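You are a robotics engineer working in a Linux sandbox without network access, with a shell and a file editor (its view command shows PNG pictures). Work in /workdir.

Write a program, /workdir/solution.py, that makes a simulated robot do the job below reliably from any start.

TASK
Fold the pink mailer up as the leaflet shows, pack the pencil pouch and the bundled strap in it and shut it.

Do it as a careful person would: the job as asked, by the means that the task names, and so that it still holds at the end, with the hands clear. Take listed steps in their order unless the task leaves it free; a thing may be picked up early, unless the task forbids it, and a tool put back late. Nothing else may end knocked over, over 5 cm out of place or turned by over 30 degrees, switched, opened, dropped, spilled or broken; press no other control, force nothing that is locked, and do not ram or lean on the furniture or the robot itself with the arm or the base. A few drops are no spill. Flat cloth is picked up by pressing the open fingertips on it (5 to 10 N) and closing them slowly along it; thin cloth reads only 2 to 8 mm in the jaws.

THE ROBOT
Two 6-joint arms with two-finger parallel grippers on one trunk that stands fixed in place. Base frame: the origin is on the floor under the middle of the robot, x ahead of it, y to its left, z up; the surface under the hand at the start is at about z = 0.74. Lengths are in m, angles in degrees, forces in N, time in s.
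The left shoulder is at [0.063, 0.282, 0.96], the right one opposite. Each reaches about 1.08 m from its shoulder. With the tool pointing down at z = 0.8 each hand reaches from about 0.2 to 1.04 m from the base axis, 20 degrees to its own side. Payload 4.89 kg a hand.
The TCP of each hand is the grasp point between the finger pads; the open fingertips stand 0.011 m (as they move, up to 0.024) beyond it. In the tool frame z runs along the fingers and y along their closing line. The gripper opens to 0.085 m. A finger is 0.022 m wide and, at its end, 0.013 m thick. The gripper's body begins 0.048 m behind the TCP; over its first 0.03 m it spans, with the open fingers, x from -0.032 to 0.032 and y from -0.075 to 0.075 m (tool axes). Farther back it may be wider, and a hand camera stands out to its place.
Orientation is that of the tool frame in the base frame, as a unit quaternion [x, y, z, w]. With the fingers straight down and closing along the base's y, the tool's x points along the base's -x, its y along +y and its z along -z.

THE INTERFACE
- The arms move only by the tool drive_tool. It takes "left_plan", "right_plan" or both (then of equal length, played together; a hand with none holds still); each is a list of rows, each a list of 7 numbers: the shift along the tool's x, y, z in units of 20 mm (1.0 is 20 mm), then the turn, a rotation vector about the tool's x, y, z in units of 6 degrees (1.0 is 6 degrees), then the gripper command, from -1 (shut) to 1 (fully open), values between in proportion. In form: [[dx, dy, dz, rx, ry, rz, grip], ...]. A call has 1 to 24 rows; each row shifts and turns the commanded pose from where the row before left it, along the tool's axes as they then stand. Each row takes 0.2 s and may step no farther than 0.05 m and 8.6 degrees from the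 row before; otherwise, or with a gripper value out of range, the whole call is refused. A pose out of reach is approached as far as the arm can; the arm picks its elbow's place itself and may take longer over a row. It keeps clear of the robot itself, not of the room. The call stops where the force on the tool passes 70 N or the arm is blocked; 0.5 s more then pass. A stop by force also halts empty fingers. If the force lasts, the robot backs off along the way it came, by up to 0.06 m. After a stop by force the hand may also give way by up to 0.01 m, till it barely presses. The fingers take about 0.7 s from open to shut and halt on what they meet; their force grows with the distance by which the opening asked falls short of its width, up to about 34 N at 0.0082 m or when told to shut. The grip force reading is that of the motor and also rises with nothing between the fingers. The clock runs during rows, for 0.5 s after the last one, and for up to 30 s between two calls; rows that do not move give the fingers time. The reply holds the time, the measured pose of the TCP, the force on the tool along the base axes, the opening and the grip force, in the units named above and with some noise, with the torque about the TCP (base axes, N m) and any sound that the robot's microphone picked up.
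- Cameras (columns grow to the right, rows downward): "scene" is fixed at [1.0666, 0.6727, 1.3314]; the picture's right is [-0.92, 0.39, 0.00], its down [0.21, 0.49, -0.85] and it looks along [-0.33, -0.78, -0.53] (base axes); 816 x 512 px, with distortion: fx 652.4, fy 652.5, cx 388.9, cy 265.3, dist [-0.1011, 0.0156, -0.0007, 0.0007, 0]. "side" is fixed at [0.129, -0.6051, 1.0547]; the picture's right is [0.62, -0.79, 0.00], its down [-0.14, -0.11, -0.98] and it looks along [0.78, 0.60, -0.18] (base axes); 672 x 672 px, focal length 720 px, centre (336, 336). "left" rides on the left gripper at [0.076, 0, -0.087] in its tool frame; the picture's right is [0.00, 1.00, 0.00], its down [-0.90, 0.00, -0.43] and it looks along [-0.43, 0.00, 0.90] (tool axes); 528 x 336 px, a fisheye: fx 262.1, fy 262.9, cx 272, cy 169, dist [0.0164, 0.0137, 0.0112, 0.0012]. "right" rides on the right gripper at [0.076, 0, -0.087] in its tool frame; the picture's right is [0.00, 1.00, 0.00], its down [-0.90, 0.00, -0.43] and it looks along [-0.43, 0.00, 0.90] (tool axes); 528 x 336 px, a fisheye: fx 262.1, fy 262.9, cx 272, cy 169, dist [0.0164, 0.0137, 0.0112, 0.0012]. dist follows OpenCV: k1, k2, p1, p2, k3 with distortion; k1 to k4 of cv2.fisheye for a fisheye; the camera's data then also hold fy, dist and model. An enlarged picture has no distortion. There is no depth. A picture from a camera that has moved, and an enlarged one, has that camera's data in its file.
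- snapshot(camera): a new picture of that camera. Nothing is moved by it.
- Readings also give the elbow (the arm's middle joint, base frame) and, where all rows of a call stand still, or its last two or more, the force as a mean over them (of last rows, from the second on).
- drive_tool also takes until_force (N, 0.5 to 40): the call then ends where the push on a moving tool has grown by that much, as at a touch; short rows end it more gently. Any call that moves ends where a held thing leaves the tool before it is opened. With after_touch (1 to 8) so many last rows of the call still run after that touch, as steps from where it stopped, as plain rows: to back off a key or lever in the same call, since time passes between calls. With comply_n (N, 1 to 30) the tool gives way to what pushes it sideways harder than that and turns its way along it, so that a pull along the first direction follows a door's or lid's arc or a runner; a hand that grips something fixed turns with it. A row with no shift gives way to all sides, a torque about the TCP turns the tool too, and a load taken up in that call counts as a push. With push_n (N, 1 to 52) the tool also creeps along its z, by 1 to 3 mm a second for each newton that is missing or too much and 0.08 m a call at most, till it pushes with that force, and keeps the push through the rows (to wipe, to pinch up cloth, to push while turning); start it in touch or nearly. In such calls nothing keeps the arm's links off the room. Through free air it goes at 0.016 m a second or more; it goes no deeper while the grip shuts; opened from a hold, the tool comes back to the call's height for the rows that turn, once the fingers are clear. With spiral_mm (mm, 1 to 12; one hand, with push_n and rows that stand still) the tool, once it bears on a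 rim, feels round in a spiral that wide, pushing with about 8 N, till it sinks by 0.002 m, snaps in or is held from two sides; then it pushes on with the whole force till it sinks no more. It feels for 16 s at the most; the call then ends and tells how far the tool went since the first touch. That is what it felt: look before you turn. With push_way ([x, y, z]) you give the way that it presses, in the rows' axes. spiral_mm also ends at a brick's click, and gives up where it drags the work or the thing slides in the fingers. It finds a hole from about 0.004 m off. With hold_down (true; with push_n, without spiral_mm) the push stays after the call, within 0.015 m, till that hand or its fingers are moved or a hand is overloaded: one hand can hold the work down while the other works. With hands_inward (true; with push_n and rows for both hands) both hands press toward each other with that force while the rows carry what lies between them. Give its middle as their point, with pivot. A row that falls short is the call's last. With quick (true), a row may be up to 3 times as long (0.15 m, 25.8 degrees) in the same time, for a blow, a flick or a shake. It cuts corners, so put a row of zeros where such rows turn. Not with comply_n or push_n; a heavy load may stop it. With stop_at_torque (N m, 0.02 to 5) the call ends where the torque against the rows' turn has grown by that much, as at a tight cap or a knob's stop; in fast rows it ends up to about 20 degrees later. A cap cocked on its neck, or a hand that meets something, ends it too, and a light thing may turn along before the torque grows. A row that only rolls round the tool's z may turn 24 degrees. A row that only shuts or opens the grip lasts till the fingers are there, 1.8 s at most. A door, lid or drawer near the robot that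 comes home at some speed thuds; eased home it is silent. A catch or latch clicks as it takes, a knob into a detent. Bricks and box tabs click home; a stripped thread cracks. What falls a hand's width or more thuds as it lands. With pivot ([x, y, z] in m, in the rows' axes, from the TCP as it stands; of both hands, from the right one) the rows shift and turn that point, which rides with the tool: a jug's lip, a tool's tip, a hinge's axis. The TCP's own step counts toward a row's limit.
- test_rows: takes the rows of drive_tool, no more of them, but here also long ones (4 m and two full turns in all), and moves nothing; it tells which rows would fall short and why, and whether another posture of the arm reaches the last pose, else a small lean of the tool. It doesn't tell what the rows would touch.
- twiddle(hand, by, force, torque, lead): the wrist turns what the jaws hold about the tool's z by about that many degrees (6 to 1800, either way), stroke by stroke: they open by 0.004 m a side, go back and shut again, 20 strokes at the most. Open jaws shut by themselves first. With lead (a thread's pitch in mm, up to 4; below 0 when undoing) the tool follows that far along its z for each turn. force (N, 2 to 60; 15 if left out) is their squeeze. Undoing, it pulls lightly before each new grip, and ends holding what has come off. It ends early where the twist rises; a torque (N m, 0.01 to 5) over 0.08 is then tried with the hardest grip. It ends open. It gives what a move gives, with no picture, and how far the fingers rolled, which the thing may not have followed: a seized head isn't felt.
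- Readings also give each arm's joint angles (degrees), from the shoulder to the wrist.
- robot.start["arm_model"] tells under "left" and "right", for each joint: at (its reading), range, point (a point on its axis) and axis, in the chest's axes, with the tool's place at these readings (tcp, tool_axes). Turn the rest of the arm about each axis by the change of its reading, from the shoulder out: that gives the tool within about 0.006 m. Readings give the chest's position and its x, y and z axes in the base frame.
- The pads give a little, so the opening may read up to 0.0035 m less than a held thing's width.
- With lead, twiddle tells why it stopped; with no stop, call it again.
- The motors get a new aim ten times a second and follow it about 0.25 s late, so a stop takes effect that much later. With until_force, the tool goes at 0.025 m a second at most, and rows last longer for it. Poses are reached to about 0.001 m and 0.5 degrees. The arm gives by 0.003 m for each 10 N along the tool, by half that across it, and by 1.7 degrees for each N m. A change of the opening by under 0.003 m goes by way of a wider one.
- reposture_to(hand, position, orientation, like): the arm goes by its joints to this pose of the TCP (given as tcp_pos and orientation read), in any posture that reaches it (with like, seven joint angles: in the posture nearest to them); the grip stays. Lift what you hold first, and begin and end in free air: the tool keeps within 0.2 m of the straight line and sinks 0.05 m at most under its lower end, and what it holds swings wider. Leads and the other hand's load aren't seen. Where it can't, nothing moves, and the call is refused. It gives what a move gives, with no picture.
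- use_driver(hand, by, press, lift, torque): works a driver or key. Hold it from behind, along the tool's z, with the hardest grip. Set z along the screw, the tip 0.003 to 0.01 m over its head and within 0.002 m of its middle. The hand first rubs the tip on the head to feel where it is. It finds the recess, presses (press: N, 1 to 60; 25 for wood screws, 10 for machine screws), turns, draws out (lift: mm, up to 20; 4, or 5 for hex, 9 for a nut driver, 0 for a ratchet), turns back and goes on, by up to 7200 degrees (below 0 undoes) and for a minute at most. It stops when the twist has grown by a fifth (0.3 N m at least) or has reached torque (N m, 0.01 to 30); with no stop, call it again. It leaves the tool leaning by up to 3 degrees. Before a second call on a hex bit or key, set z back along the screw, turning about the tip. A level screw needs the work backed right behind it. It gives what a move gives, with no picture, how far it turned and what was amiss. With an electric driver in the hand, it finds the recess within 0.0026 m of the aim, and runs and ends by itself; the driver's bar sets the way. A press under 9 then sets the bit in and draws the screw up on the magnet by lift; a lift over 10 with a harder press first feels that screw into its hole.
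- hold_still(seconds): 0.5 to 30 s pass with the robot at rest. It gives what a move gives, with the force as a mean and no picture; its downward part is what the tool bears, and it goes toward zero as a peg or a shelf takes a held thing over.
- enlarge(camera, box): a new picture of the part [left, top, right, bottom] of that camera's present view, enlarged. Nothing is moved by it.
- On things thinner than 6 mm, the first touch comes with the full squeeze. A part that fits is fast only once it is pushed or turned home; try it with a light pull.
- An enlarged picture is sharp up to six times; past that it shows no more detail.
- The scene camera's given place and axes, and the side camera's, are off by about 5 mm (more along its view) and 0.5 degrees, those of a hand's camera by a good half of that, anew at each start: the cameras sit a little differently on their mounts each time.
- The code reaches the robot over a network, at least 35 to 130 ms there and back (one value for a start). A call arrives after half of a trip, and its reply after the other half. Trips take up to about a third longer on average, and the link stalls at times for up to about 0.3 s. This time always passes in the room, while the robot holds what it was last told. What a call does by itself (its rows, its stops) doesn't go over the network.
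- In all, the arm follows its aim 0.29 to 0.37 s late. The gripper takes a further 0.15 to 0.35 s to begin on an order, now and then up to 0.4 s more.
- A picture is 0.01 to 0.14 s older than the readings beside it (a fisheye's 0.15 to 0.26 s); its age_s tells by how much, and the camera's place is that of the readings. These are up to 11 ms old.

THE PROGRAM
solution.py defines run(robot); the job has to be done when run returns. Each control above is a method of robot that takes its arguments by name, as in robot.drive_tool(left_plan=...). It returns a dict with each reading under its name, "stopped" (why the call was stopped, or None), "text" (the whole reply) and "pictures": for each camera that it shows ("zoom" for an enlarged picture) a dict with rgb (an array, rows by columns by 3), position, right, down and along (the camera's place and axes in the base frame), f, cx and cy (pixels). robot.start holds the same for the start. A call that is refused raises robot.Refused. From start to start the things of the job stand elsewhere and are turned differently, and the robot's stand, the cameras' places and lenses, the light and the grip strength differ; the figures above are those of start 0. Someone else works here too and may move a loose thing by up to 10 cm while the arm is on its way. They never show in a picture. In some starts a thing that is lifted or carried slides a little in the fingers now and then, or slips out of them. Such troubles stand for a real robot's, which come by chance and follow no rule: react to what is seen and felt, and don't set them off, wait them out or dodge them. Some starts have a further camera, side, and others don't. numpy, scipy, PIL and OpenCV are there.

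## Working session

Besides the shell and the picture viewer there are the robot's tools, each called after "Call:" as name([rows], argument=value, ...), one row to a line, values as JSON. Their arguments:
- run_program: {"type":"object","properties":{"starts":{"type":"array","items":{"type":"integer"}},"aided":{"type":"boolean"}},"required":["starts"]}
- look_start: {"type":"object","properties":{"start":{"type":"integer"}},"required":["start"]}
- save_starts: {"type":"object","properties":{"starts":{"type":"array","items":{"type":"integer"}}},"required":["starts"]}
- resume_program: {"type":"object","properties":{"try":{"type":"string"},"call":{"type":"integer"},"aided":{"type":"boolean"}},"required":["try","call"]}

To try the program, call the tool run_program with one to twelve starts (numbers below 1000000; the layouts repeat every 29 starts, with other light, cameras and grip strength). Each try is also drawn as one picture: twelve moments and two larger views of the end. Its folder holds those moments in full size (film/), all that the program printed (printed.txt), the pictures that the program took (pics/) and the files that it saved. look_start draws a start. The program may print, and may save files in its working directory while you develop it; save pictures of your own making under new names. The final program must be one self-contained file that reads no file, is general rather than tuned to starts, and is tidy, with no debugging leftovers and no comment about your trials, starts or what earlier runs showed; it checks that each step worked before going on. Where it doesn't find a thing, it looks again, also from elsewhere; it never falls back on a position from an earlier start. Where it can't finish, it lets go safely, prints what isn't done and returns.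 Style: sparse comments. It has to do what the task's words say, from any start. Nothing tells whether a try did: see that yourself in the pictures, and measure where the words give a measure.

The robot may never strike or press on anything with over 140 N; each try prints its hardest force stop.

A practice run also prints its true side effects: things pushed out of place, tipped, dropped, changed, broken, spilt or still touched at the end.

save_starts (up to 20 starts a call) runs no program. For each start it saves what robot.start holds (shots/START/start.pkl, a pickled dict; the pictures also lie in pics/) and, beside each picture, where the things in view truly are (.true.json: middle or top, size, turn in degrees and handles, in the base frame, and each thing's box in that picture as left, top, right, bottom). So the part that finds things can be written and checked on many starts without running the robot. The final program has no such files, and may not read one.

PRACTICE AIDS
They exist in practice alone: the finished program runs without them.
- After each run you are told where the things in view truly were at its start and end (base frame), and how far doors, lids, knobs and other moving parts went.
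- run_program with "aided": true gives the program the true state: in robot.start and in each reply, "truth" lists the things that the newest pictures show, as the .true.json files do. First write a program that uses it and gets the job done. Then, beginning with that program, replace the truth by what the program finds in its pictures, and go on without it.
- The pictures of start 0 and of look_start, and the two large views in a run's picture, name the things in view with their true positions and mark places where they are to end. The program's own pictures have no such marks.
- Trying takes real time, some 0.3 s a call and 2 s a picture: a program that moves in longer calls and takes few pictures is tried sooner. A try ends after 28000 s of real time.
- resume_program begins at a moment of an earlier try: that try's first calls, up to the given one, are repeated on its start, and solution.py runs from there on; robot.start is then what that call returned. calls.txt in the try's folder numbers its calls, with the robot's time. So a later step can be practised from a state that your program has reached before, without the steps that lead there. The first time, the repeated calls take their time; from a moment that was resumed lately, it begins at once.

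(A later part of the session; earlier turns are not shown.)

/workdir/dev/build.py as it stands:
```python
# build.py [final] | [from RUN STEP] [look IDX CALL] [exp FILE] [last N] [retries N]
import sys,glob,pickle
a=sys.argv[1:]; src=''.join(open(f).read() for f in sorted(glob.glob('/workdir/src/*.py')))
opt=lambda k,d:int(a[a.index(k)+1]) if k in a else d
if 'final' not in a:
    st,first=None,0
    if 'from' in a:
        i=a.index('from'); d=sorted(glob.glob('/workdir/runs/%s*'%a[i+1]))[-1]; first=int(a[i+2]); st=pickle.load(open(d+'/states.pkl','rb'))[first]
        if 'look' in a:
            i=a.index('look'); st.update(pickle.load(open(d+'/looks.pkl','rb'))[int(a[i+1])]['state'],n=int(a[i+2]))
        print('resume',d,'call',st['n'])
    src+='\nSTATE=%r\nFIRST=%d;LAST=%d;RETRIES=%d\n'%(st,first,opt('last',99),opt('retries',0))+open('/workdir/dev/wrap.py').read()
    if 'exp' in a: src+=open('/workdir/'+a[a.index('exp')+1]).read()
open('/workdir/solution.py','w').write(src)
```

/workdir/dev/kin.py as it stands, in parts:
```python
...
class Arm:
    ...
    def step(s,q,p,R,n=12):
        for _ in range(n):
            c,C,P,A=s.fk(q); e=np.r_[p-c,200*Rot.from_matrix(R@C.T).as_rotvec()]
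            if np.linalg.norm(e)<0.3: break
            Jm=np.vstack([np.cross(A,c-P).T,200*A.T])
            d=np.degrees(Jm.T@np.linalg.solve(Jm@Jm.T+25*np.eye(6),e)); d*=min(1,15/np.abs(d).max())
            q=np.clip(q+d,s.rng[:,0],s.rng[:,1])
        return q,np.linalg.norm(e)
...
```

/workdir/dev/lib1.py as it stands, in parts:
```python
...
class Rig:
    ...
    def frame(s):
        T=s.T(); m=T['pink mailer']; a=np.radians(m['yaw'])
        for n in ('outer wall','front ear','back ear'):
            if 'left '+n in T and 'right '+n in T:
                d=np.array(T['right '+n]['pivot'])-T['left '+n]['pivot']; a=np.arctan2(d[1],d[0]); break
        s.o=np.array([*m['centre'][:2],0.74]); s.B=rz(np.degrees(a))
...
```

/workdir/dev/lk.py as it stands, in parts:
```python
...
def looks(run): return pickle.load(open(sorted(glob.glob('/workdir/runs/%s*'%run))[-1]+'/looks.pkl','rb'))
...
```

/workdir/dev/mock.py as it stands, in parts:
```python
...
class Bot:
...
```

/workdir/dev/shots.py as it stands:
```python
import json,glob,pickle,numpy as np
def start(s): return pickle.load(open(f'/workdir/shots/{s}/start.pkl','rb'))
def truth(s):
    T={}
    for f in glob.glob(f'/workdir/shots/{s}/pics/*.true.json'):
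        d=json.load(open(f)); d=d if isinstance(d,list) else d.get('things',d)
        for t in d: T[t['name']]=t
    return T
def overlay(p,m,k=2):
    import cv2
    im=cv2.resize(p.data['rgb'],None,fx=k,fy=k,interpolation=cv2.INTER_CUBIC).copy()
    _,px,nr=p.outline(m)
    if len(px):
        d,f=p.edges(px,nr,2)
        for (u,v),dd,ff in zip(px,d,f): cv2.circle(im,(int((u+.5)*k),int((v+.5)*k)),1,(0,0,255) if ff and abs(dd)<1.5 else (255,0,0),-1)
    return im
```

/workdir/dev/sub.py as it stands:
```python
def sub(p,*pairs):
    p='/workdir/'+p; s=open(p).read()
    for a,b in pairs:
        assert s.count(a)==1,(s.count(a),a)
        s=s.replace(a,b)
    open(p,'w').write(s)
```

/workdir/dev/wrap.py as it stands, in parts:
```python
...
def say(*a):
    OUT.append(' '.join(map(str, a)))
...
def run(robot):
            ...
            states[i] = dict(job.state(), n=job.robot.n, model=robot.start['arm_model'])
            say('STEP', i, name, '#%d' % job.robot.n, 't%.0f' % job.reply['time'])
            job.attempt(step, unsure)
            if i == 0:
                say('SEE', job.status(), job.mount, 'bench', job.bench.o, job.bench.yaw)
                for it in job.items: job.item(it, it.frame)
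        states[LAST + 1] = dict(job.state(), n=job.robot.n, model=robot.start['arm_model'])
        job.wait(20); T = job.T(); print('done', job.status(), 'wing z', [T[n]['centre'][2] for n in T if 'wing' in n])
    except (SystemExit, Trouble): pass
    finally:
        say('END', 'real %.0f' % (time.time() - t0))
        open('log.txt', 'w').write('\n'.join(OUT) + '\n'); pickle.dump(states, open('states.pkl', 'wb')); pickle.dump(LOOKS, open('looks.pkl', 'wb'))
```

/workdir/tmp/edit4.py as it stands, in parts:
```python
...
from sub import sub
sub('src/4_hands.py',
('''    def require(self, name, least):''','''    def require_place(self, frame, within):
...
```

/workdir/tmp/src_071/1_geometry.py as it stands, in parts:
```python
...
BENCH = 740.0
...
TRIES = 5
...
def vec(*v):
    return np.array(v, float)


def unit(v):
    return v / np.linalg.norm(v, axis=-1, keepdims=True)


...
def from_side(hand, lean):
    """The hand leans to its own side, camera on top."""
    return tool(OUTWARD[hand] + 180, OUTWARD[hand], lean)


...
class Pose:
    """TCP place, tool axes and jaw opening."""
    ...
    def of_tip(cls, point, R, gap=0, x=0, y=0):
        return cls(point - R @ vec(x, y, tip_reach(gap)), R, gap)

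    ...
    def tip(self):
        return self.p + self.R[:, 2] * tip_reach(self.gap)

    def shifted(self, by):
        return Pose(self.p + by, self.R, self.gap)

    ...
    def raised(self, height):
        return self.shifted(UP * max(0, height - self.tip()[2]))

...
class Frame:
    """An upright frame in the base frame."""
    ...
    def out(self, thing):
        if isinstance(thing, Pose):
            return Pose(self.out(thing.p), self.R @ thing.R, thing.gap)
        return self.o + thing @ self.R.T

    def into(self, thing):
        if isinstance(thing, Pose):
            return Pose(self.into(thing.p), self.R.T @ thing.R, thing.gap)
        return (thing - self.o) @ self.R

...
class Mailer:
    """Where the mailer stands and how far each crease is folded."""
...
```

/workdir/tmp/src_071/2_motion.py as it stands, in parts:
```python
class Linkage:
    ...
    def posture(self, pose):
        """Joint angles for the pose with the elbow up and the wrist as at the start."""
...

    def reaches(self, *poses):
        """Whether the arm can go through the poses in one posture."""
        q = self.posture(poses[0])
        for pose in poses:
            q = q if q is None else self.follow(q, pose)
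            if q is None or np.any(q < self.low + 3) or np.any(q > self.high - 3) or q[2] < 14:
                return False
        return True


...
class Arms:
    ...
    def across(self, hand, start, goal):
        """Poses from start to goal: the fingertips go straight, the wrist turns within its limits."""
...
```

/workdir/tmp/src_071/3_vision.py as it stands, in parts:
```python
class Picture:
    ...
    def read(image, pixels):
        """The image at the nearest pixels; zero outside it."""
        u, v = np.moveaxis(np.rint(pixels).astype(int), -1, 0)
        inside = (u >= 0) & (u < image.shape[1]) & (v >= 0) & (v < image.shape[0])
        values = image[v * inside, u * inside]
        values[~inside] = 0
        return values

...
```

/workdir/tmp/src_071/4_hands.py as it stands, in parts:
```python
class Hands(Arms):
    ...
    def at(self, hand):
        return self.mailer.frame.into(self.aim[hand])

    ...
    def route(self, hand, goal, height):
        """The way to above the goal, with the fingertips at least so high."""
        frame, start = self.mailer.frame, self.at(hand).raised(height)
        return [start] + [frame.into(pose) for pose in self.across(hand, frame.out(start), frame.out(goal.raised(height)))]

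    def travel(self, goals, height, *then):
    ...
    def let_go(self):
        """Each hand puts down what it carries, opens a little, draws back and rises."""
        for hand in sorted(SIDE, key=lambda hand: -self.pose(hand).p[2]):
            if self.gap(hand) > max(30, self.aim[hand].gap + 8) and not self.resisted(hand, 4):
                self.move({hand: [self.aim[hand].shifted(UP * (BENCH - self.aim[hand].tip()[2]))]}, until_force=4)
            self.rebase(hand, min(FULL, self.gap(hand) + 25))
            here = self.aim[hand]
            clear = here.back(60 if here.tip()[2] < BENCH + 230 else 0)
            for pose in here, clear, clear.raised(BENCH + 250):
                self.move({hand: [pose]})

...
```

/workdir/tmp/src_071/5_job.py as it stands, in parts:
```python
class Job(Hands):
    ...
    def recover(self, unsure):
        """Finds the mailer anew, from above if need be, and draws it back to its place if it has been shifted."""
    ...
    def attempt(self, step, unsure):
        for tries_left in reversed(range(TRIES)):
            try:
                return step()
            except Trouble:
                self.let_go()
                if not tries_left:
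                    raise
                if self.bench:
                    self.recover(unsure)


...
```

```bash
cd /workdir; cat src/1_geometry.py; cat dev/mock.py | head -80
```

```text
"""Folds the pink mailer, packs the pouch and the strap and shuts the lid.

Lengths are in mm, angles in degrees. The mailer's frame lies under the middle of its base:
X to the right as seen from the robot, Y toward the lid, Z up.
"""
import cv2
import numpy as np
from scipy import ndimage, spatial
from scipy.spatial.transform import Rotation

SIDE = {'left': -1, 'right': 1}
OTHER = {'left': 'right', 'right': 'left'}
OUTWARD = {'left': 180, 'right': 0}
ACROSS, BACK, UP = np.eye(3)
BENCH = 740.0
FULL = 85.0
PAD = 6.5
CARD = 3.0
TRIES = 5


class Trouble(Exception):
    pass


def vec(*v):
    return np.array(v, float)


def unit(v):
    return v / np.linalg.norm(v, axis=-1, keepdims=True)


def turn(axis, degrees):
    return cv2.Rodrigues(unit(np.asarray(axis, float)) * np.radians(degrees))[0]


def heading(degrees):
    return vec(np.cos(np.radians(degrees)), np.sin(np.radians(degrees)), 0)


def grid(*axes):
    return np.stack(np.meshgrid(*axes, indexing='ij'), -1).reshape(-1, len(axes)).astype(float)


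def tool(camera_to, lean_to=0, lean=0):
    """Fingers down, the hand camera toward one azimuth, the hand leaning toward another."""
    return turn(heading(lean_to + 90), lean) @ turn(UP, camera_to - 180) @ np.diag([-1., 1, -1])


def from_side(hand, lean):
    """The hand leans to its own side, camera on top."""
    return tool(OUTWARD[hand] + 180, OUTWARD[hand], lean)


def from_front(lean):
    return tool(270, 270, lean)


def tip_reach(gap):
    """How far the fingertips stand beyond the TCP."""
    return np.sqrt(57 ** 2 - (gap / 2 - 6.2) ** 2) - 33


class Pose:
    """TCP place, tool axes and jaw opening."""

    def __init__(self, p, R, gap):
        self.p, self.R, self.gap = np.asarray(p, float), R, gap

    @classmethod
    def of_tip(cls, point, R, gap=0, x=0, y=0):
        return cls(point - R @ vec(x, y, tip_reach(gap)), R, gap)

    @classmethod
    def of_paddle(cls, point, R, toward):
        """The shut fingers, with the edge of their tip that leads that way at the point."""
        lead = np.clip(8 * R.T @ toward, -1, 1)
        return cls.of_tip(point, R, 0, 11 * lead[0], PAD * lead[1])

    @classmethod
    def of_finger(cls, point, R, gap, toward):
        """The open finger on that side, with the inner edge of its tip at the point."""
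        return cls.of_tip(point, R, gap, 0, gap / 2 * np.sign(R[:, 1] @ toward))

    def tip(self):
        return self.p + self.R[:, 2] * tip_reach(self.gap)

    def shifted(self, by):
        return Pose(self.p + by, self.R, self.gap)

    def back(self, by):
        return self.shifted(-by * self.R[:, 2])

    def raised(self, height):
        return self.shifted(UP * max(0, height - self.tip()[2]))

    def turned(self, point, axis, degrees):
        Q = turn(axis, degrees)
        return Pose(point + Q @ (self.p - point), Q @ self.R, self.gap)

    def jaws(self, gap):
        return Pose(self.p, self.R, gap)

    def loaded(self, force, torque):
        """The aim at which the yielding arm stands here under this load."""
        give = self.R @ (vec(.15, .15, .3) * (self.R.T @ force))
        twist = Rotation.from_rotvec(-np.radians(1.7) * np.asarray(torque)).as_matrix()
        return Pose(self.p - give, twist @ self.R, self.gap)


class Frame:
    """An upright frame in the base frame."""

    def __init__(self, x, y, yaw, z=BENCH):
        self.o, self.yaw, self.R = vec(x, y, z), yaw, turn(UP, yaw)

    def out(self, thing):
        if isinstance(thing, Pose):
            return Pose(self.out(thing.p), self.R @ thing.R, thing.gap)
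        return self.o + thing @ self.R.T

    def into(self, thing):
        if isinstance(thing, Pose):
            return Pose(self.into(thing.p), self.R.T @ thing.R, thing.gap)
        return (thing - self.o) @ self.R

    def apart(self, other):
        """How far a point 100 mm from the origin may lie from its place in the other frame."""
        return np.linalg.norm((self.o - other.o)[:2]) + 100 * np.linalg.norm(self.R[:, 0] - other.R[:, 0])


def placed(points, places, z):
    """The points in the base frame for each of the places (x, y, yaw)."""
    spin = np.exp(1j * np.radians(places[:, 2:]))
    flat = (points[:, 0] + 1j * points[:, 1]) * spin + places[:, :1] + 1j * places[:, 1:2]
    return np.stack([flat.real, flat.imag, np.broadcast_to(z + points[:, 2], flat.shape)], -1)


class Panel:
    """A panel of the flat blank. It extends one way from its crease, which lies so far that way from the origin."""

    def __init__(self, parent, way, crease, corners):
        self.parent, self.way = parent, way
        self.pivot, self.axis = crease * way + UP * CARD / 2, np.cross(way, UP)
        corners = np.array([(x, y, CARD / 2) for x, y in corners])
        following = np.roll(corners, -1, 0)
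        sense = np.sign(np.cross(corners, following)[:, 2].sum())
        rim, along = [], []
        for a, b in zip(corners, following):
            n = int(np.linalg.norm(b - a) / 6) + 1
            rim += [a + (b - a) * (i + .5) / n for i in range(n)]
            along += [sense * unit(b - a)] * n
        self.rim, self.along = np.array(rim), np.array(along)
        self.outward = np.cross(self.along, UP)


def blank():
    def both(*half):
        return list(half) + [(-x, y) for x, y in reversed(half)]

    def flip(corners, kx, ky=1):
        return [(kx * x, ky * y) for x, y in corners]

    panels = {
        'base': Panel(None, BACK, 0, both((90.8, -54), (90.8, 54))),
        'front': Panel('base', -BACK, 54, both((4, -103), (9, -107), (10.5, -112.8), (87.5, -112.8), (87.5, -54))),
        'back': Panel('base', BACK, 54, both((87.5, 54), (87.5, 113.6))),
        'lid': Panel('back', BACK, 113.6, both((79.3, 113.6), (79.3, 217.6))),
        'tuck': Panel('lid', BACK, 217.6, both((74.9, 217.6), (74.9, 250), (71.3, 259.5), (63.8, 266.4), (54.5, 269.8)))}
    ear = [(87.5, 56), (132, 56), (136.8, 61), (136.8, 94.5), (112, 109), (87.5, 111)]
    wing = [(79.3, 115.5), (94, 119), (108, 129.3), (122.6, 147.5), (128.9, 160), (128.9, 192.8), (79.3, 210.7)]
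    inner = [(156.7, 51.3), (212.7, 48), (212.7, 38), (215.2, 37), (215.2, 20), (212.7, 19)]
    for hand, k in SIDE.items():
        for name, parent, crease, corners in (
                ('front ear', 'front', 87.5, flip(ear, 1, -1)),
                ('back ear', 'back', 87.5, ear),
                ('wing', 'lid', 79.3, wing),
                ('outer', 'base', 90.8, [(90.8, -55), (149.8, -55), (149.8, 55), (90.8, 55)]),
                ('top', hand + ' outer', 149.8, [(149.8, -51.3), (156.7, -51.3), (156.7, 51.3), (149.8, 51.3)]),
                ('inner', hand + ' top', 156.7, inner + flip(inner, 1, -1)[::-1])):
            panels[hand + ' ' + name] = Panel(parent, k * ACROSS, crease, flip(corners, k))
    return panels


PANELS = blank()
OWNER = np.concatenate([[name] * len(panel.rim) for name, panel in PANELS.items()])
LATCHED = 90, 90, 90
SIDE_SHAPES = [LATCHED, *grid((0, 15, 30, 45), [0, 40], [0]), *grid((45, 60, 75), [40], [70])]


def creases(name):
    """A hand's name stands for the three creases of the side flap on its side."""
    return [name + ' outer', name + ' top', name + ' inner'] if name in SIDE else [name]


def ears(hand):
    return [hand + ' back ear', hand + ' front ear']


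class Mailer:
    """Where the mailer stands and how far each crease is folded."""

    def __init__(self, frame, angles=None):
        self.frame, self.angle = frame, dict(angles or dict.fromkeys(PANELS, 0.))

    def folded(self, angles):
        return Mailer(self.frame, {**self.angle, **angles})

    def motion(self, name):
        """The turn and shift that take a panel from the flat blank to where it is."""
        panel = PANELS[name]
        if panel.parent is None:
            return np.eye(3), np.zeros(3)
        R, shift = self.motion(panel.parent)
        Q = turn(panel.axis, self.angle[name])
        return R @ Q, shift + R @ (panel.pivot - Q @ panel.pivot)

    def point(self, name, out, aside, above=-CARD / 2):
        """A point so far out from a panel's crease, by default on the outer face; aside is its X or Y when flat."""
        panel = PANELS[name]
        R, shift = self.motion(name)
        return shift + R @ (panel.pivot + out * panel.way + aside * np.abs(panel.axis) + above * UP)

    def pushing(self, name, angle, out, aside, R):
        """The shut fingers on the outer face of a panel that is folded so far."""
        bent = self.folded({name: angle})
        return Pose.of_paddle(bent.point(name, out, aside), R, bent.motion(name)[0] @ UP)

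    def rim(self):
        """Points round every panel, with the directions along the rim and away from the panel."""
        parts = []
        for name, panel in PANELS.items():
            R, shift = self.motion(name)
            parts.append(np.stack([panel.rim @ R.T + shift, panel.along @ R.T, panel.outward @ R.T]))
        return np.concatenate(parts, 1)
import sys,glob; sys.path.insert(0,'/workdir/dev')
from shots import *
import kin
exec(''.join(open(f).read() for f in sorted(glob.glob('/workdir/src/*.py'))))
np.set_printoptions(precision=0,suppress=True,linewidth=200)
def true_frame(t): return Frame(t['centre'][0]*1000,t['centre'][1]*1000,t['yaw'])
class Bot:
    Refused=KeyError
    def __init__(s,n):
        s.start=start(n); s.L={h:Linkage(s.start,h) for h in SIDE}; s.q={h:s.L[h].home.copy() for h in SIDE}; s.K={h:kin.Arm(h) for h in SIDE}
        s.P={h:Pose(*s.L[h].forward(s.q[h])[:2],85) for h in SIDE}; s.notes={}; s.stage=''; s.calls=0; s.t=0; s.obst=None
    def note(s,key,v,info):
        k=(s.stage,key)
        if k not in s.notes or v<s.notes[k][0]: s.notes[k]=(round(v),info)
    def reply(s):
        r={'stopped':None}
        for h,p in s.P.items():
            r.update({h+'_tcp_pos':p.p/1000,h+'_orientation':Rotation.from_matrix(p.R).as_quat(),h+'_opening':max(p.gap,3)/1000,h+'_wrist_force':[0,0,0],h+'_torque':[0,0,0]})
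        return r
    def hold_still(s,seconds): return s.reply()
    def drive_tool(s,**kw):
        s.calls+=1; n=len(kw.get('left_plan') or kw['right_plan']); s.t+=.2*n+.5
        import inspect; where=[f.function+':%d'%f.lineno for f in inspect.stack(0) if f.function in Job.__dict__ and f.function!='__init__'][:1]
        for i in range(n):
            for h in SIDE:
                if h+'_plan' not in kw: continue
                r=np.array(kw[h+'_plan'][i]); p=s.P[h]; assert np.linalg.norm(r[:3])<=2.5 and np.linalg.norm(r[3:6])*6<=8.6
                s.P[h]=p=Pose(p.p+p.R@r[:3]*20,p.R@Rotation.from_rotvec(np.radians(r[3:6]*6)).as_matrix(),(r[6]+1)*42.5)
                L=s.L[h]; q=L.follow(s.q[h],p)
                if q is None: s.note(h+' reach',-1,where); continue
                m=np.minimum(q-L.low,L.high-q); m[2]=min(q[2]-14,164-q[2])
                if m.min()<8: s.note(h+' J%d'%(m.argmin()+1),m.min(),where)
                if np.abs(q-s.q[h]).max()>30: s.note(h+' jump',-np.abs(q-s.q[h]).max(),where)
                s.q[h]=q; s.K[h].q=q
            if i%3==2 or i==n-1:
                d=kin.between(s.K['left'],s.K['right'],s.P['left'].gap,s.P['right'].gap) if FULLCHECK else (99,)
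                if d[0]<15: s.note('arms',d[0],(d[1:],where))
                for h in SIDE:
                    if h+'_plan' not in kw: continue
                    for k,v,r in kin.body(s.K[h],s.P[h].gap):
                        for nm,tree in s.obst.items():
                            d=tree.query(v,distance_upper_bound=r+15)[0].min()-r
                            if d<(15 if nm!='box' else 2.5): s.note(h+' '+nm,d,(k,where))
        r=s.reply()
        if kw.get('until_force')==3: r['stopped']='touch'
        return r
class Mock(Job):
    def look(s,*h): return [None]
    def recognise(s,p,u): return True
    def feel(s,*a): pass
    def spot(s,item,hand): return True
    def draw_near(s,item):
        super().draw_near(item); m=s.mailer.frame.into(item.frame.o)*(1,1,0); w=vec(205*np.sign(m[0]),170,0)-m; w*=min(1,110/np.linalg.norm(w))
        item.frame=Frame(*s.mailer.frame.out(m+w)[:2],item.frame.yaw); print('   drag',item.name,m[:2],w[:2])
    def pick(s,item):
        s.robot.obst.pop(item.name); item.slid=lambda *a:0; r=super().pick(item); item.find=lambda *a:Frame(*s.mailer.frame.o[:2],s.mailer.frame.yaw); s.picks=getattr(s,'picks',[])+[r]; return r
    def survey(s):
        T=s.T; s.overview(720,230); m=true_frame(T['pink mailer']); x,y,_=m.o
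        s.travel({hand: s.mailer.frame.into(Pose.of_tip(vec(x-50, y/2 - k * 170, BENCH + 300), tool(180, 0, 10))) for hand, k in SIDE.items()}, 300)
        s.mailer=Mailer(m); s.bench=bench_of(T)
        for it in s.items: it.frame=true_frame(T[it.name])
def bench_of(T):
    if T['pencil pouch']['centre'][0]<.7:
        T['pivot pin']=dict(centre=[.838,-.322],yaw=-45,size=[.016,.016,.046]); T['press ram']=dict(centre=[.944,-.216],yaw=-45,size=[.02,.02,.096])
    if 'pivot pin' not in T:
        r=([T[n]['centre'] for n in ('press ram','return spring') if n in T]+[[0,T['pencil pouch']['centre'][1]-.55]])[0]; T['pivot pin']=dict(centre=[.715,r[1]],yaw=-90,size=[.016,.016,.046])
    p=true_frame(T['pivot pin']); return Frame(*p.out(vec(-650,-130,0))[:2],p.yaw)
def obstacles(T):
    B=bench_of(T); O={}; lf=true_frame(T['leaflet']) if 'leaflet' in T else Frame(*B.out(vec(270,556,0))[:2],B.yaw)
    g=grid(np.arange(-210,211,10),np.arange(0,1.01,.03)); O['leaflet']=lf.out(np.c_[g[:,0],-96+186*g[:,1],265*g[:,1]])
    for n,t in T.items():
        if n in('pivot pin','press ram','return spring','ball grip','pencil pouch','bundled strap'):
            h=np.array(t['size'])*500; O[n]=true_frame(t).out(kin.boxpts(-h*[1,1,0],h*[1,1,2]))
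    return {k:spatial.KDTree(v) for k,v in O.items()}
FULLCHECK='arms' in sys.argv
import os; LAST=int(os.environ.get('LAST',99)); FROM=int(os.environ.get('FROM',0))
if __name__=='__main__':
  for n in [int(a) for a in sys.argv[1:] if a.isdigit()]:
    b=Bot(n); j=Mock(b); j.T=truth(n); b.obst=obstacles(j.T)
    for i,(name,step,_) in enumerate(j.steps()):
```

```bash
cd /workdir; cat > tmp/t45.py <<'E'
import sys,glob,pickle; sys.path.insert(0,'/workdir/dev')
from mock import *
L=pickle.load(open('/workdir/runs/071_start45/looks.pkl','rb'))[-1]
b=Bot(16); j=Job(b); st=L['state']
j.mailer=Mailer(Frame(*st['frame']),st['angle']); print(st['frame'], st['bench'])
p,R,g=L['poses']['right']; P=j.mailer.frame.into(Pose(p,R,g)); print(P.tip(), P.R)
for z in 66,150,214,250,280:
    Q=Pose.of_tip(vec(148,379,z),P.R,50); Qo=j.mailer.frame.out(Q)
    print(z,Qo.p,j.linkage['right'].posture(Qo), j.linkage['right'].reaches(Qo))
E
python tmp/t45.py; python - <<'E'
import json
for l in open('/workdir/runs/071_start45/calls.txt').read().splitlines()[-3:]: print(l)
E
```

```text
[530.6545817907166, -38.24745616674235, -75.50612947875959] [279.59006274169013, 55.165658536598, -45.22840181613443]
[154. 370. 109.] [[ 1. -1. -0.]
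 [-1. -1.  0.]
 [-0. -0. -1.]]
66 [932. -90. 826.] [ 11.  68.  33. 111.  83. -35.] True
150 [932. -90. 910.] [ 11.  65.  26. 101.  83. -35.] True
214 [932. -90. 974.] [ 11.  68.  12.  89.  83. -35.] False
250 [ 932.  -90. 1010.] None False
280 [ 932.  -90. 1040.] None False
247 508.3 s drive_tool
248 509.7 s drive_tool
249 511.5 s drive_tool
```

```bash
cd /workdir; sed -n 295,348p src/5_job.py; cat src/3_vision.py
```

```text
        self.both({holder: [grasp], hand: [rising(28, 55)]}, step=6)
        self.go(hand, rising(36, 55), rising(45, 55), step=4)
        self.expect(dict(zip(creases(hand), (45, 8, 6))))
        self.confirm(hand)
        self.go(hand, rising(55, 52), rising(65, 46, 20), rising(75, 40, 45), rising(85, 34, 70), rising(92, 30, 90), step=12)
        self.go(hand, laying(20, 28), laying(40, 20), laying(56, 12), laying(70, 4), step=8)
        self.go(hand, *(self.inner_finger(hand, 56, 76, 4, gap) for gap in range(0, 67, 6)))
        self.go(hand, *(self.inner_finger(hand, *at) for at in ((55, 74, 12, 66), (54, 72, 22, 66), (53, 68, 22, 56))), step=6)

    def confirm(self, hand):
        """Checks that the side flap has come up and that the mailer has not slipped while it was tipped."""
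        held = self.mailer
        self.watch([hand], hand, 'back')
        self.require('back', 78)
        self.require(hand + ' outer', 30)
        self.require_place(held.frame, 10)
        self.mailer = held

    def gather_side(self, hand):
        """The open jaws take up a side flap that stands half folded."""
        first, *path = (self.inner_finger(hand, *at, 48) for at in ((135, 85, 38), (110, 78, 38), (86, 69, 38), (71, 78, 38),
                                                                    (51, 75, 30)))
        self.approach(hand, first.shifted(25 * SIDE[hand] * ACROSS), 30, 150)
        self.go(hand, first, *path, step=6)

    def roll_side(self, hand, pivot, tip):
        """The jaws close on the wall from both sides and, with the palm on its top, bring the tabs into their slots."""
        def astride(x, z, gap, lean=42, y=26):
            return Pose.of_tip(vec(SIDE[hand] * x, y, z), from_front(lean), gap)

        if self.mailer.angle[hand + ' outer'] < 35:
            self.raise_side(hand, pivot, tip)
        else:
            self.gather_side(hand)
        self.go(hand, self.inner_finger(hand, 51, 62, 20, 47), step=6)
        self.go(hand, *(self.inner_finger(hand, *at) for at in (
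            (48, 49, 12, 47), (49, 38, 5, 45), (51, 26, 0, 43), (54, 15, 0, 39), (63, 15, 0, 30), (70, 16, 0, 23),
            (76, 18, 0, 17))), step=10)
        if self.gap(hand) > 30:
            raise Trouble('the %s wall does not roll in' % hand)
        self.expect({**dict(zip(creases(hand), LATCHED)), **dict.fromkeys(ears(hand), 90)})
        self.go(hand, astride(85, 24, 17, 20, 10), astride(86, 26, 17))
        self.heard = ''
        for z in 11, 7, 3, 7, 16, 7:
            self.go(hand, astride(86, z, 17), step=4)
            self.go(hand, astride(87.5, z, 6))
            self.go(hand, astride(87.5, z, 13))
            if 'click' in self.heard:
                break
        self.push(hand, 32 if 'click' in self.heard else 45, -UP, *[self.at(hand)] * 8)
        self.rebase(hand)
        self.go(hand, astride(87.5, 24, 13))
        self.grip(hand, 40)
        self.lift(hand, 80)


class Picture:
    """A picture of a hand camera. The mount is that camera's error: a shift and a turn in its own axes."""

    def __init__(self, data, mount):
        self.data, self.mount = data, mount
        self.place, self.axes = 1000 * vec(*data['position']), np.array([data[k] for k in ('right', 'down', 'along')])
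        red, green, blue = cv2.split(cv2.GaussianBlur(data['rgb'].astype(np.float32), (0, 0), .7) + 5)
        self.reds, light = (red, red - green), np.max([red, green, blue], 0)
        self.colour = np.dstack([np.log(red / green).clip(-.35, .3), np.log(blue / green).clip(-.45, .45)])
        self.lit = light > np.where(blue > 1.35 * green, .2, .42) * np.percentile(light, 85)
        self.card = self.lit & (self.colour[..., 1] > -.17) & (red < 2 * green) & ((red > 1.04 * green) | (red > 250))
        self.colour[self.lit & ~self.card, 0] = self.colour[self.lit & ~self.card, 0].clip(None, .04)

    def project(self, points, mount=None):
        mount, data = self.mount if mount is None else mount, self.data
        d = ((points - self.place) @ self.axes.T - mount[:3]) @ cv2.Rodrigues(np.radians(mount[3:]))[0]
        radius = np.hypot(d[..., 0], d[..., 1]) + 1e-9
        angle = np.arctan2(radius, d[..., 2]).clip(None, 1.5)
        scale = angle * np.polyval([*data['dist'][::-1], 1], angle ** 2) / radius
        return d[..., :2] * scale[..., None] * (data['f'], data['fy']) + (data['cx'], data['cy'])

    @staticmethod
    def read(image, pixels):
        """The image at the nearest pixels; zero outside it."""
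        u, v = np.moveaxis(np.rint(pixels).astype(int), -1, 0)
        inside = (u >= 0) & (u < image.shape[1]) & (v >= 0) & (v < image.shape[0])
        values = image[v * inside, u * inside]
        values[~inside] = 0
        return values

    def match(self, points, colours, places, z):
        """For each place, how well the picture's colours at the points go with the given ones."""
        scores = []
        for some in np.array_split(places, len(places) * len(points) // 300000 + 1):
            pixels = self.project(placed(points, some, z))
            weight = self.read(self.lit, pixels)[..., None]
            count = weight.sum(1, keepdims=True) + 1e-6
            seen, wanted = (weight * (c - (weight * c).sum(1, keepdims=True) / count)
                            for c in (self.read(self.colour, pixels), colours))
            noise = .04 ** 2 * len(points)
            scores.append((seen * wanted).sum((1, 2)) / np.sqrt(((seen ** 2).sum((1, 2)) + noise) * spread(colours)))
        return np.concatenate(scores)

    def shape(self, pixels):
        """The mask of the mailer whose rim falls on these pixels."""
        mask = np.zeros(self.lit.shape, np.uint8)
        for name in PANELS:
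            cv2.fillPoly(mask, [np.rint(16 * pixels[OWNER == name]).astype(np.int32)], 1, shift=4)
        return mask > 0

    def likeness(self, mailer):
        mask = self.shape(self.project(mailer.frame.out(mailer.rim()[0])))
        return np.corrcoef(np.r_[mask[self.lit], 0, 1], np.r_[self.colour[self.lit, 0], 0, 0])[0, 1]

    def outline(self, mailer):
        """The rim points on the mailer's silhouette: their numbers, pixels and outward normals, longer where near."""
        points, along, outward = mailer.rim()
        face, sight = np.cross(outward, along), mailer.frame.into(self.place) - points
        facing = np.sum(face * unit(sight), 1)
        far_side = np.sum(outward * sight, 1) < 0
        middle, ahead, beyond, edge = (self.project(mailer.frame.out(points + d)) for d in (
            0, along, outward, face * (CARD / 2 * np.sign(facing) * far_side)[:, None]))
        normal = unit((ahead - middle)[:, ::-1] * (1, -1) + 1e-9)
        normal *= np.sign(np.sum(normal * (beyond - middle), 1, keepdims=True) + 1e-9)
        normal *= (300 / np.linalg.norm(sight, axis=1, keepdims=True)).clip(1, 3)
        mask = self.shape(middle)
        keep = (np.abs(facing) > .2) & self.read(mask, middle - 4 * normal) & self.read(self.lit, middle - 4 * normal)
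        for by in (2.5, 5):
            keep &= ~self.read(mask, middle + by * normal) & self.read(np.ones_like(mask), middle + by * normal)
        return np.flatnonzero(keep), edge[keep], normal[keep]

    def edges(self, pixels, normal, reach):
        """How far along each normal the card ends, and whether it does within the reach."""
        steps = np.arange(-reach - 3, reach + 3.1, .5)
        line = pixels[:, None] + steps[:, None] * normal[:, None]
        profiles = [ndimage.map_coordinates(image, line.T[::-1], order=1, mode='nearest').T for image in self.reds]
        drop = -ndimage.gaussian_filter1d(profiles, 2, order=1).min(0)
        peaks = (drop == ndimage.maximum_filter1d(drop, 3)) & (drop > 1.5) & (np.abs(steps) <= reach)
        peaks &= self.read(self.card, line - 3 * normal[:, None])
        best = np.argmax((peaks * drop / (1 + .5 * (steps / reach) ** 2))[:, 1:-1], 1) + 1
        before, peak, after = (drop[np.arange(len(best)), best + i] for i in (-1, 0, 1))
        found = peaks.any(1)
        return found * (steps[best] + .25 * (after - before) / (2 * peak - before - after).clip(1e-6)), found


def spread(colours):
    return np.sum((colours - colours.mean(0)) ** 2)


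MAT, PINK, GREY, BLUE, TAN, STRIPE = np.array([(-.22, -.15), (.22, .03), (0, -.05), (-.33, .4), (.03, -.17), (.24, .13)])


def search(pictures, points, colours, middle, reach, step, z):
    """The best place (x, y, yaw) for a pattern of coloured points, and its score."""
    step = np.array(step, float)
    places = middle + grid(*(s * np.arange(-(r // s), r // s + 1) for r, s in zip(reach, step)))
    for _ in range(4):
        scores = np.max([picture.match(points, colours, places, z) for picture in pictures], 0)
        best, step = places[np.argsort(-scores)[:8]], step / 2
        places = np.unique((best[:, None] + grid(*[range(-2, 3)] * 3) * step).reshape(-1, 3), axis=0)
    return best[0], scores.max()


def locate(mailer, pictures, middle, reach):
    """The mailer, folded as it is, at the place where its silhouette fits best."""
    points, _, outward = mailer.rim()
    keep = np.unique(np.concatenate([picture.outline(mailer)[0] for picture in pictures]))
    if not any(mailer.angle.values()) or len(keep) < 40:
        inside = np.linalg.norm((points + 12 * outward)[:, None] - points, axis=2).min(1) < 8
        keep = np.flatnonzero(~inside)
    keep = keep[::len(keep) // 60 + 1]
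    pattern = np.vstack([points[keep] - 13 * outward[keep], points[keep] + 13 * outward[keep]])
    colours = np.repeat([PINK, MAT], len(keep), 0)
    place, _ = search(pictures, pattern, colours, middle, reach, (18, 18, 8), mailer.frame.o[2])
    return Mailer(Frame(*place, mailer.frame.o[2]), mailer.angle)


def refold(mailer, pictures, name):
    """The mailer with one crease, or one whole side flap, folded so that it looks most like the pictures."""
    def merit(trial):
        change = abs(trial.angle[names[0]] - mailer.angle[names[0]])
        return np.mean([picture.likeness(trial) for picture in pictures]) - 3e-5 * change

    names, shapes = creases(name), SIDE_SHAPES if name in SIDE else grid(range(0, 121, 10))
    return max([mailer] + [mailer.folded(dict(zip(names, shape))) for shape in shapes], key=merit)


def fit(mailer, pictures, doubt, mounts=()):
    """Lays the silhouette on the card's edges. Doubt tells by how much each crease's angle may be off.

    Returns the mailer and the share of the silhouette that fits. The mounts that are given are adjusted too.
    """
    names, frame = list(doubt), mailer.frame
    prior = np.r_[frame.o[:2], frame.yaw, [mailer.angle[name] for name in names], np.zeros(6 * len(mounts))]
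    sigma = np.r_[20, 20, 10, list(doubt.values()), ([2] * 3 + [.3] * 3) * len(mounts)]

    def build(values):
        for mount, error in zip(mounts, values[3 + len(names):].reshape(-1, 6)):
            mount[:] = error
        return Mailer(Frame(*values[:3], frame.o[2]), {**mailer.angle, **dict(zip(names, values[3:]))})

    def depths(values, outlines):
        model = build(values)
        points = model.frame.out(model.rim()[0])
        return np.concatenate([np.sum(picture.project(points[keep]) * normal, 1) / np.sum(normal ** 2, 1)
                               for picture, (keep, _, normal) in zip(pictures, outlines)])

    values = prior.copy()
    for reach in (14, 12, 9, 6, 4, 3, 2):
        model = build(values)
        outlines = [picture.outline(model) for picture in pictures]
        edges = [picture.edges(pixels, normal, reach) for picture, (_, pixels, normal) in zip(pictures, outlines)]
        miss, found = (np.concatenate(part) for part in zip(*edges))
        here = depths(values, outlines)
        glare = np.repeat(np.eye(len(pictures)), [len(keep) for keep, _, _ in outlines], 1)
        J = np.vstack([[10 * (depths(values + d, outlines) - here) for d in .1 * np.eye(len(values))], glare]).T
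        stiffness, pull = np.r_[sigma, [.3] * len(glare)] ** -2., np.r_[prior - values, np.zeros(len(glare))]
        change = np.zeros(len(pull))
        for scale in np.array([1, .5, .3, .3, .3]) * reach:
            weighted = J.T * found / (1 + ((miss - J @ change) / scale) ** 2) ** 2
            change = np.linalg.solve(weighted @ J + np.diag(stiffness), weighted @ miss + stiffness * pull)
        values = values + change[:len(values)]
    return build(values), np.sum(found & (np.abs(miss) < 1.5)) / max(len(miss), 50)


class Item:
    """A thing to pack, known by its colour and that of a mark on its top."""

    def __init__(self, name, size, body, mark, mark_size):
        self.name, (self.length, self.width, self.height) = name, size
        self.body, self.mark, self.mark_size = body, mark, vec(*mark_size)
        self.frame = None

    def pattern(self, columns, rows, ground):
        half = vec(self.length, self.width) / 2
        flat = grid(np.linspace(-1, 1, columns), np.linspace(-1, 1, rows)) * (half + 8)
        on, marked = (np.all(np.abs(flat) < size, 1, keepdims=True) for size in (half, self.mark_size / 2))
        heights = np.where(marked, self.height, self.height * .6)
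        return np.c_[flat, heights], np.where(marked, self.mark, np.where(on, self.body, ground))

    def find(self, pictures, middle, reach, z=BENCH, ground=MAT):
        """The frame under the item, or None."""
        place, _ = search(pictures, *self.pattern(8, 5, ground), (*middle[:2], 0), (reach, reach, 90), (10, 10, 15), z)
        place, score = search(pictures, *self.pattern(30, 15, ground), place, (9, 9, 9), (3, 3, 3), z)
        return Frame(*place, z) if score > (.6 if ground is MAT else .5) else None

    def slid(self, picture, frame):
        """How far the item lies from the frame along its length, going by its end toward the frame's X."""
        points, colours = self.pattern(60, 15, MAT)
        end, shifts = points[:, 0] > self.length / 2 - 20, np.arange(-35, 36)
        places = np.array([(*frame.out(shift * ACROSS)[:2], frame.yaw) for shift in shifts])
        return shifts[np.argmax(picture.match(points[end], colours[end], places, frame.o[2]))]


def find_bench(pictures, mailer):
    """The frame at the front left corner of the green mat under the mailer, or None."""
    xs, ys = np.arange(250, 1250, 4), np.arange(-700, 700, 4)
    cells = grid(xs, ys, [BENCH])
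    green = np.zeros(len(cells), bool)
    for picture in pictures:
        red, blue = picture.read(picture.colour * picture.lit[..., None], picture.project(cells)).T
        green |= (red < -.11) & (blue < .35 * red + .03)
    patches = ndimage.label(ndimage.binary_opening(green.reshape(len(xs), -1), iterations=2))[0].ravel()
    beside = spatial.KDTree(mailer.frame.out(mailer.rim()[0])).query(cells)[0] < 12
    mat = cells[np.isin(patches, np.flatnonzero(np.bincount(patches[beside])[1:] > 15) + 1)]
    if len(mat) < 2000:
        return None
    frame = min((Frame(0, 0, mailer.frame.yaw + by) for by in range(-45, 45)),
                key=lambda frame: np.ptp(frame.into(mat)[:, :2], axis=0).prod())
    return Frame(*frame.out(frame.into(mat).min(0))[:2], frame.yaw)
```

```bash
cd /workdir; cat > tmp/p1.py <<'E'
import sys; sys.path.insert(0,'dev')
from sub import sub
sub('src/2_motion.py',
('''    def reaches(self, *poses):
        """Whether the arm can go through the poses in one posture."""
''','''    def drawn_in(self, pose):
        """The pose, brought as far toward the robot as the arm's length asks."""
        for _ in range(12):
            q = self.posture(pose)
            if q is not None and q[2] > 14:
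                break
            pose = pose.shifted(-20 * unit(pose.p * (1, 1, 0)))
        return pose

    def reaches(self, *poses):
        """Whether the arm can go through the poses in one posture."""
'''))
sub('src/4_hands.py',
('''        frame, start = self.mailer.frame, self.at(hand).raised(height)
        return [start] + [frame.into(pose) for pose in self.across(hand, frame.out(start), frame.out(goal.raised(height)))]
''','''        frame, start = self.mailer.frame, self.linkage[hand].drawn_in(self.aim[hand].raised(BENCH + height))
        return [frame.into(pose) for pose in (start, *self.across(hand, start, frame.out(goal.raised(height))))]
'''),
('''clear, clear.raised(BENCH + 250):''','''clear, self.linkage[hand].drawn_in(clear.raised(BENCH + 250)):'''))
sub('src/5_job.py',
('''        for tries_left in reversed(range(TRIES)):
            try:
                return step()
            except Trouble:
                self.let_go()
                if not tries_left:
                    raise
                if self.bench:
                    self.recover(unsure)
''','''        for tried in range(TRIES):
            try:
                if tried and self.bench:
                    self.recover(unsure)
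                return step()
            except Trouble:
                if tried == TRIES - 1:
                    raise
                self.let_go()
'''))
E
python tmp/p1.py; cat >> tmp/t45.py <<'E'
j.aim['right']=j.mailer.frame.out(Pose.of_tip(vec(148,379,66),P.R,50))
print(j.linkage['right'].drawn_in(j.aim['right'].raised(990)).p)
yaw=j.mailer.frame.yaw
print([p.tip() for p in j.route('right',Pose.of_tip(vec(220,-30,170),from_side('right',50)),250)])
print([p.tip() for p in j.route('right',Pose.of_tip(vec(220,-30,170),from_side('right',50)),360)])
E
python tmp/t45.py | tail -3; python dev/mock.py 16 | tail -20
```

```text
[ 912.  -88. 1010.]
[array([141., 360., 250.]), array([167., 230., 250.]), array([194., 100., 250.]), array([220., -30., 250.])]
[array([121., 304., 360.]), array([154., 193., 360.]), array([187.,  81., 360.]), array([220., -30., 360.])]
16 at [524. -28.] -74 right [('left', 0, 0), ('right', 12, 0)] calls 248 t476
     ng the left ears | left J3 6 ['fold_ears:984']
     acking the pouch | left box 2 ('fol', ['pack:1261'])
```

```bash
cd /workdir; python - <<'E'
import sys; sys.path.insert(0,'dev')
from sub import sub
sub('dev/wrap.py',("    except (SystemExit, Trouble): pass\n","    except (SystemExit, Trouble) as e: say('FAILED', repr(e)); print('FAILED', repr(e))\n"))
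E
python dev/build.py retries 12; python -c "import ast;ast.parse(open('solution.py').read())"
```

```text
(no output)
```

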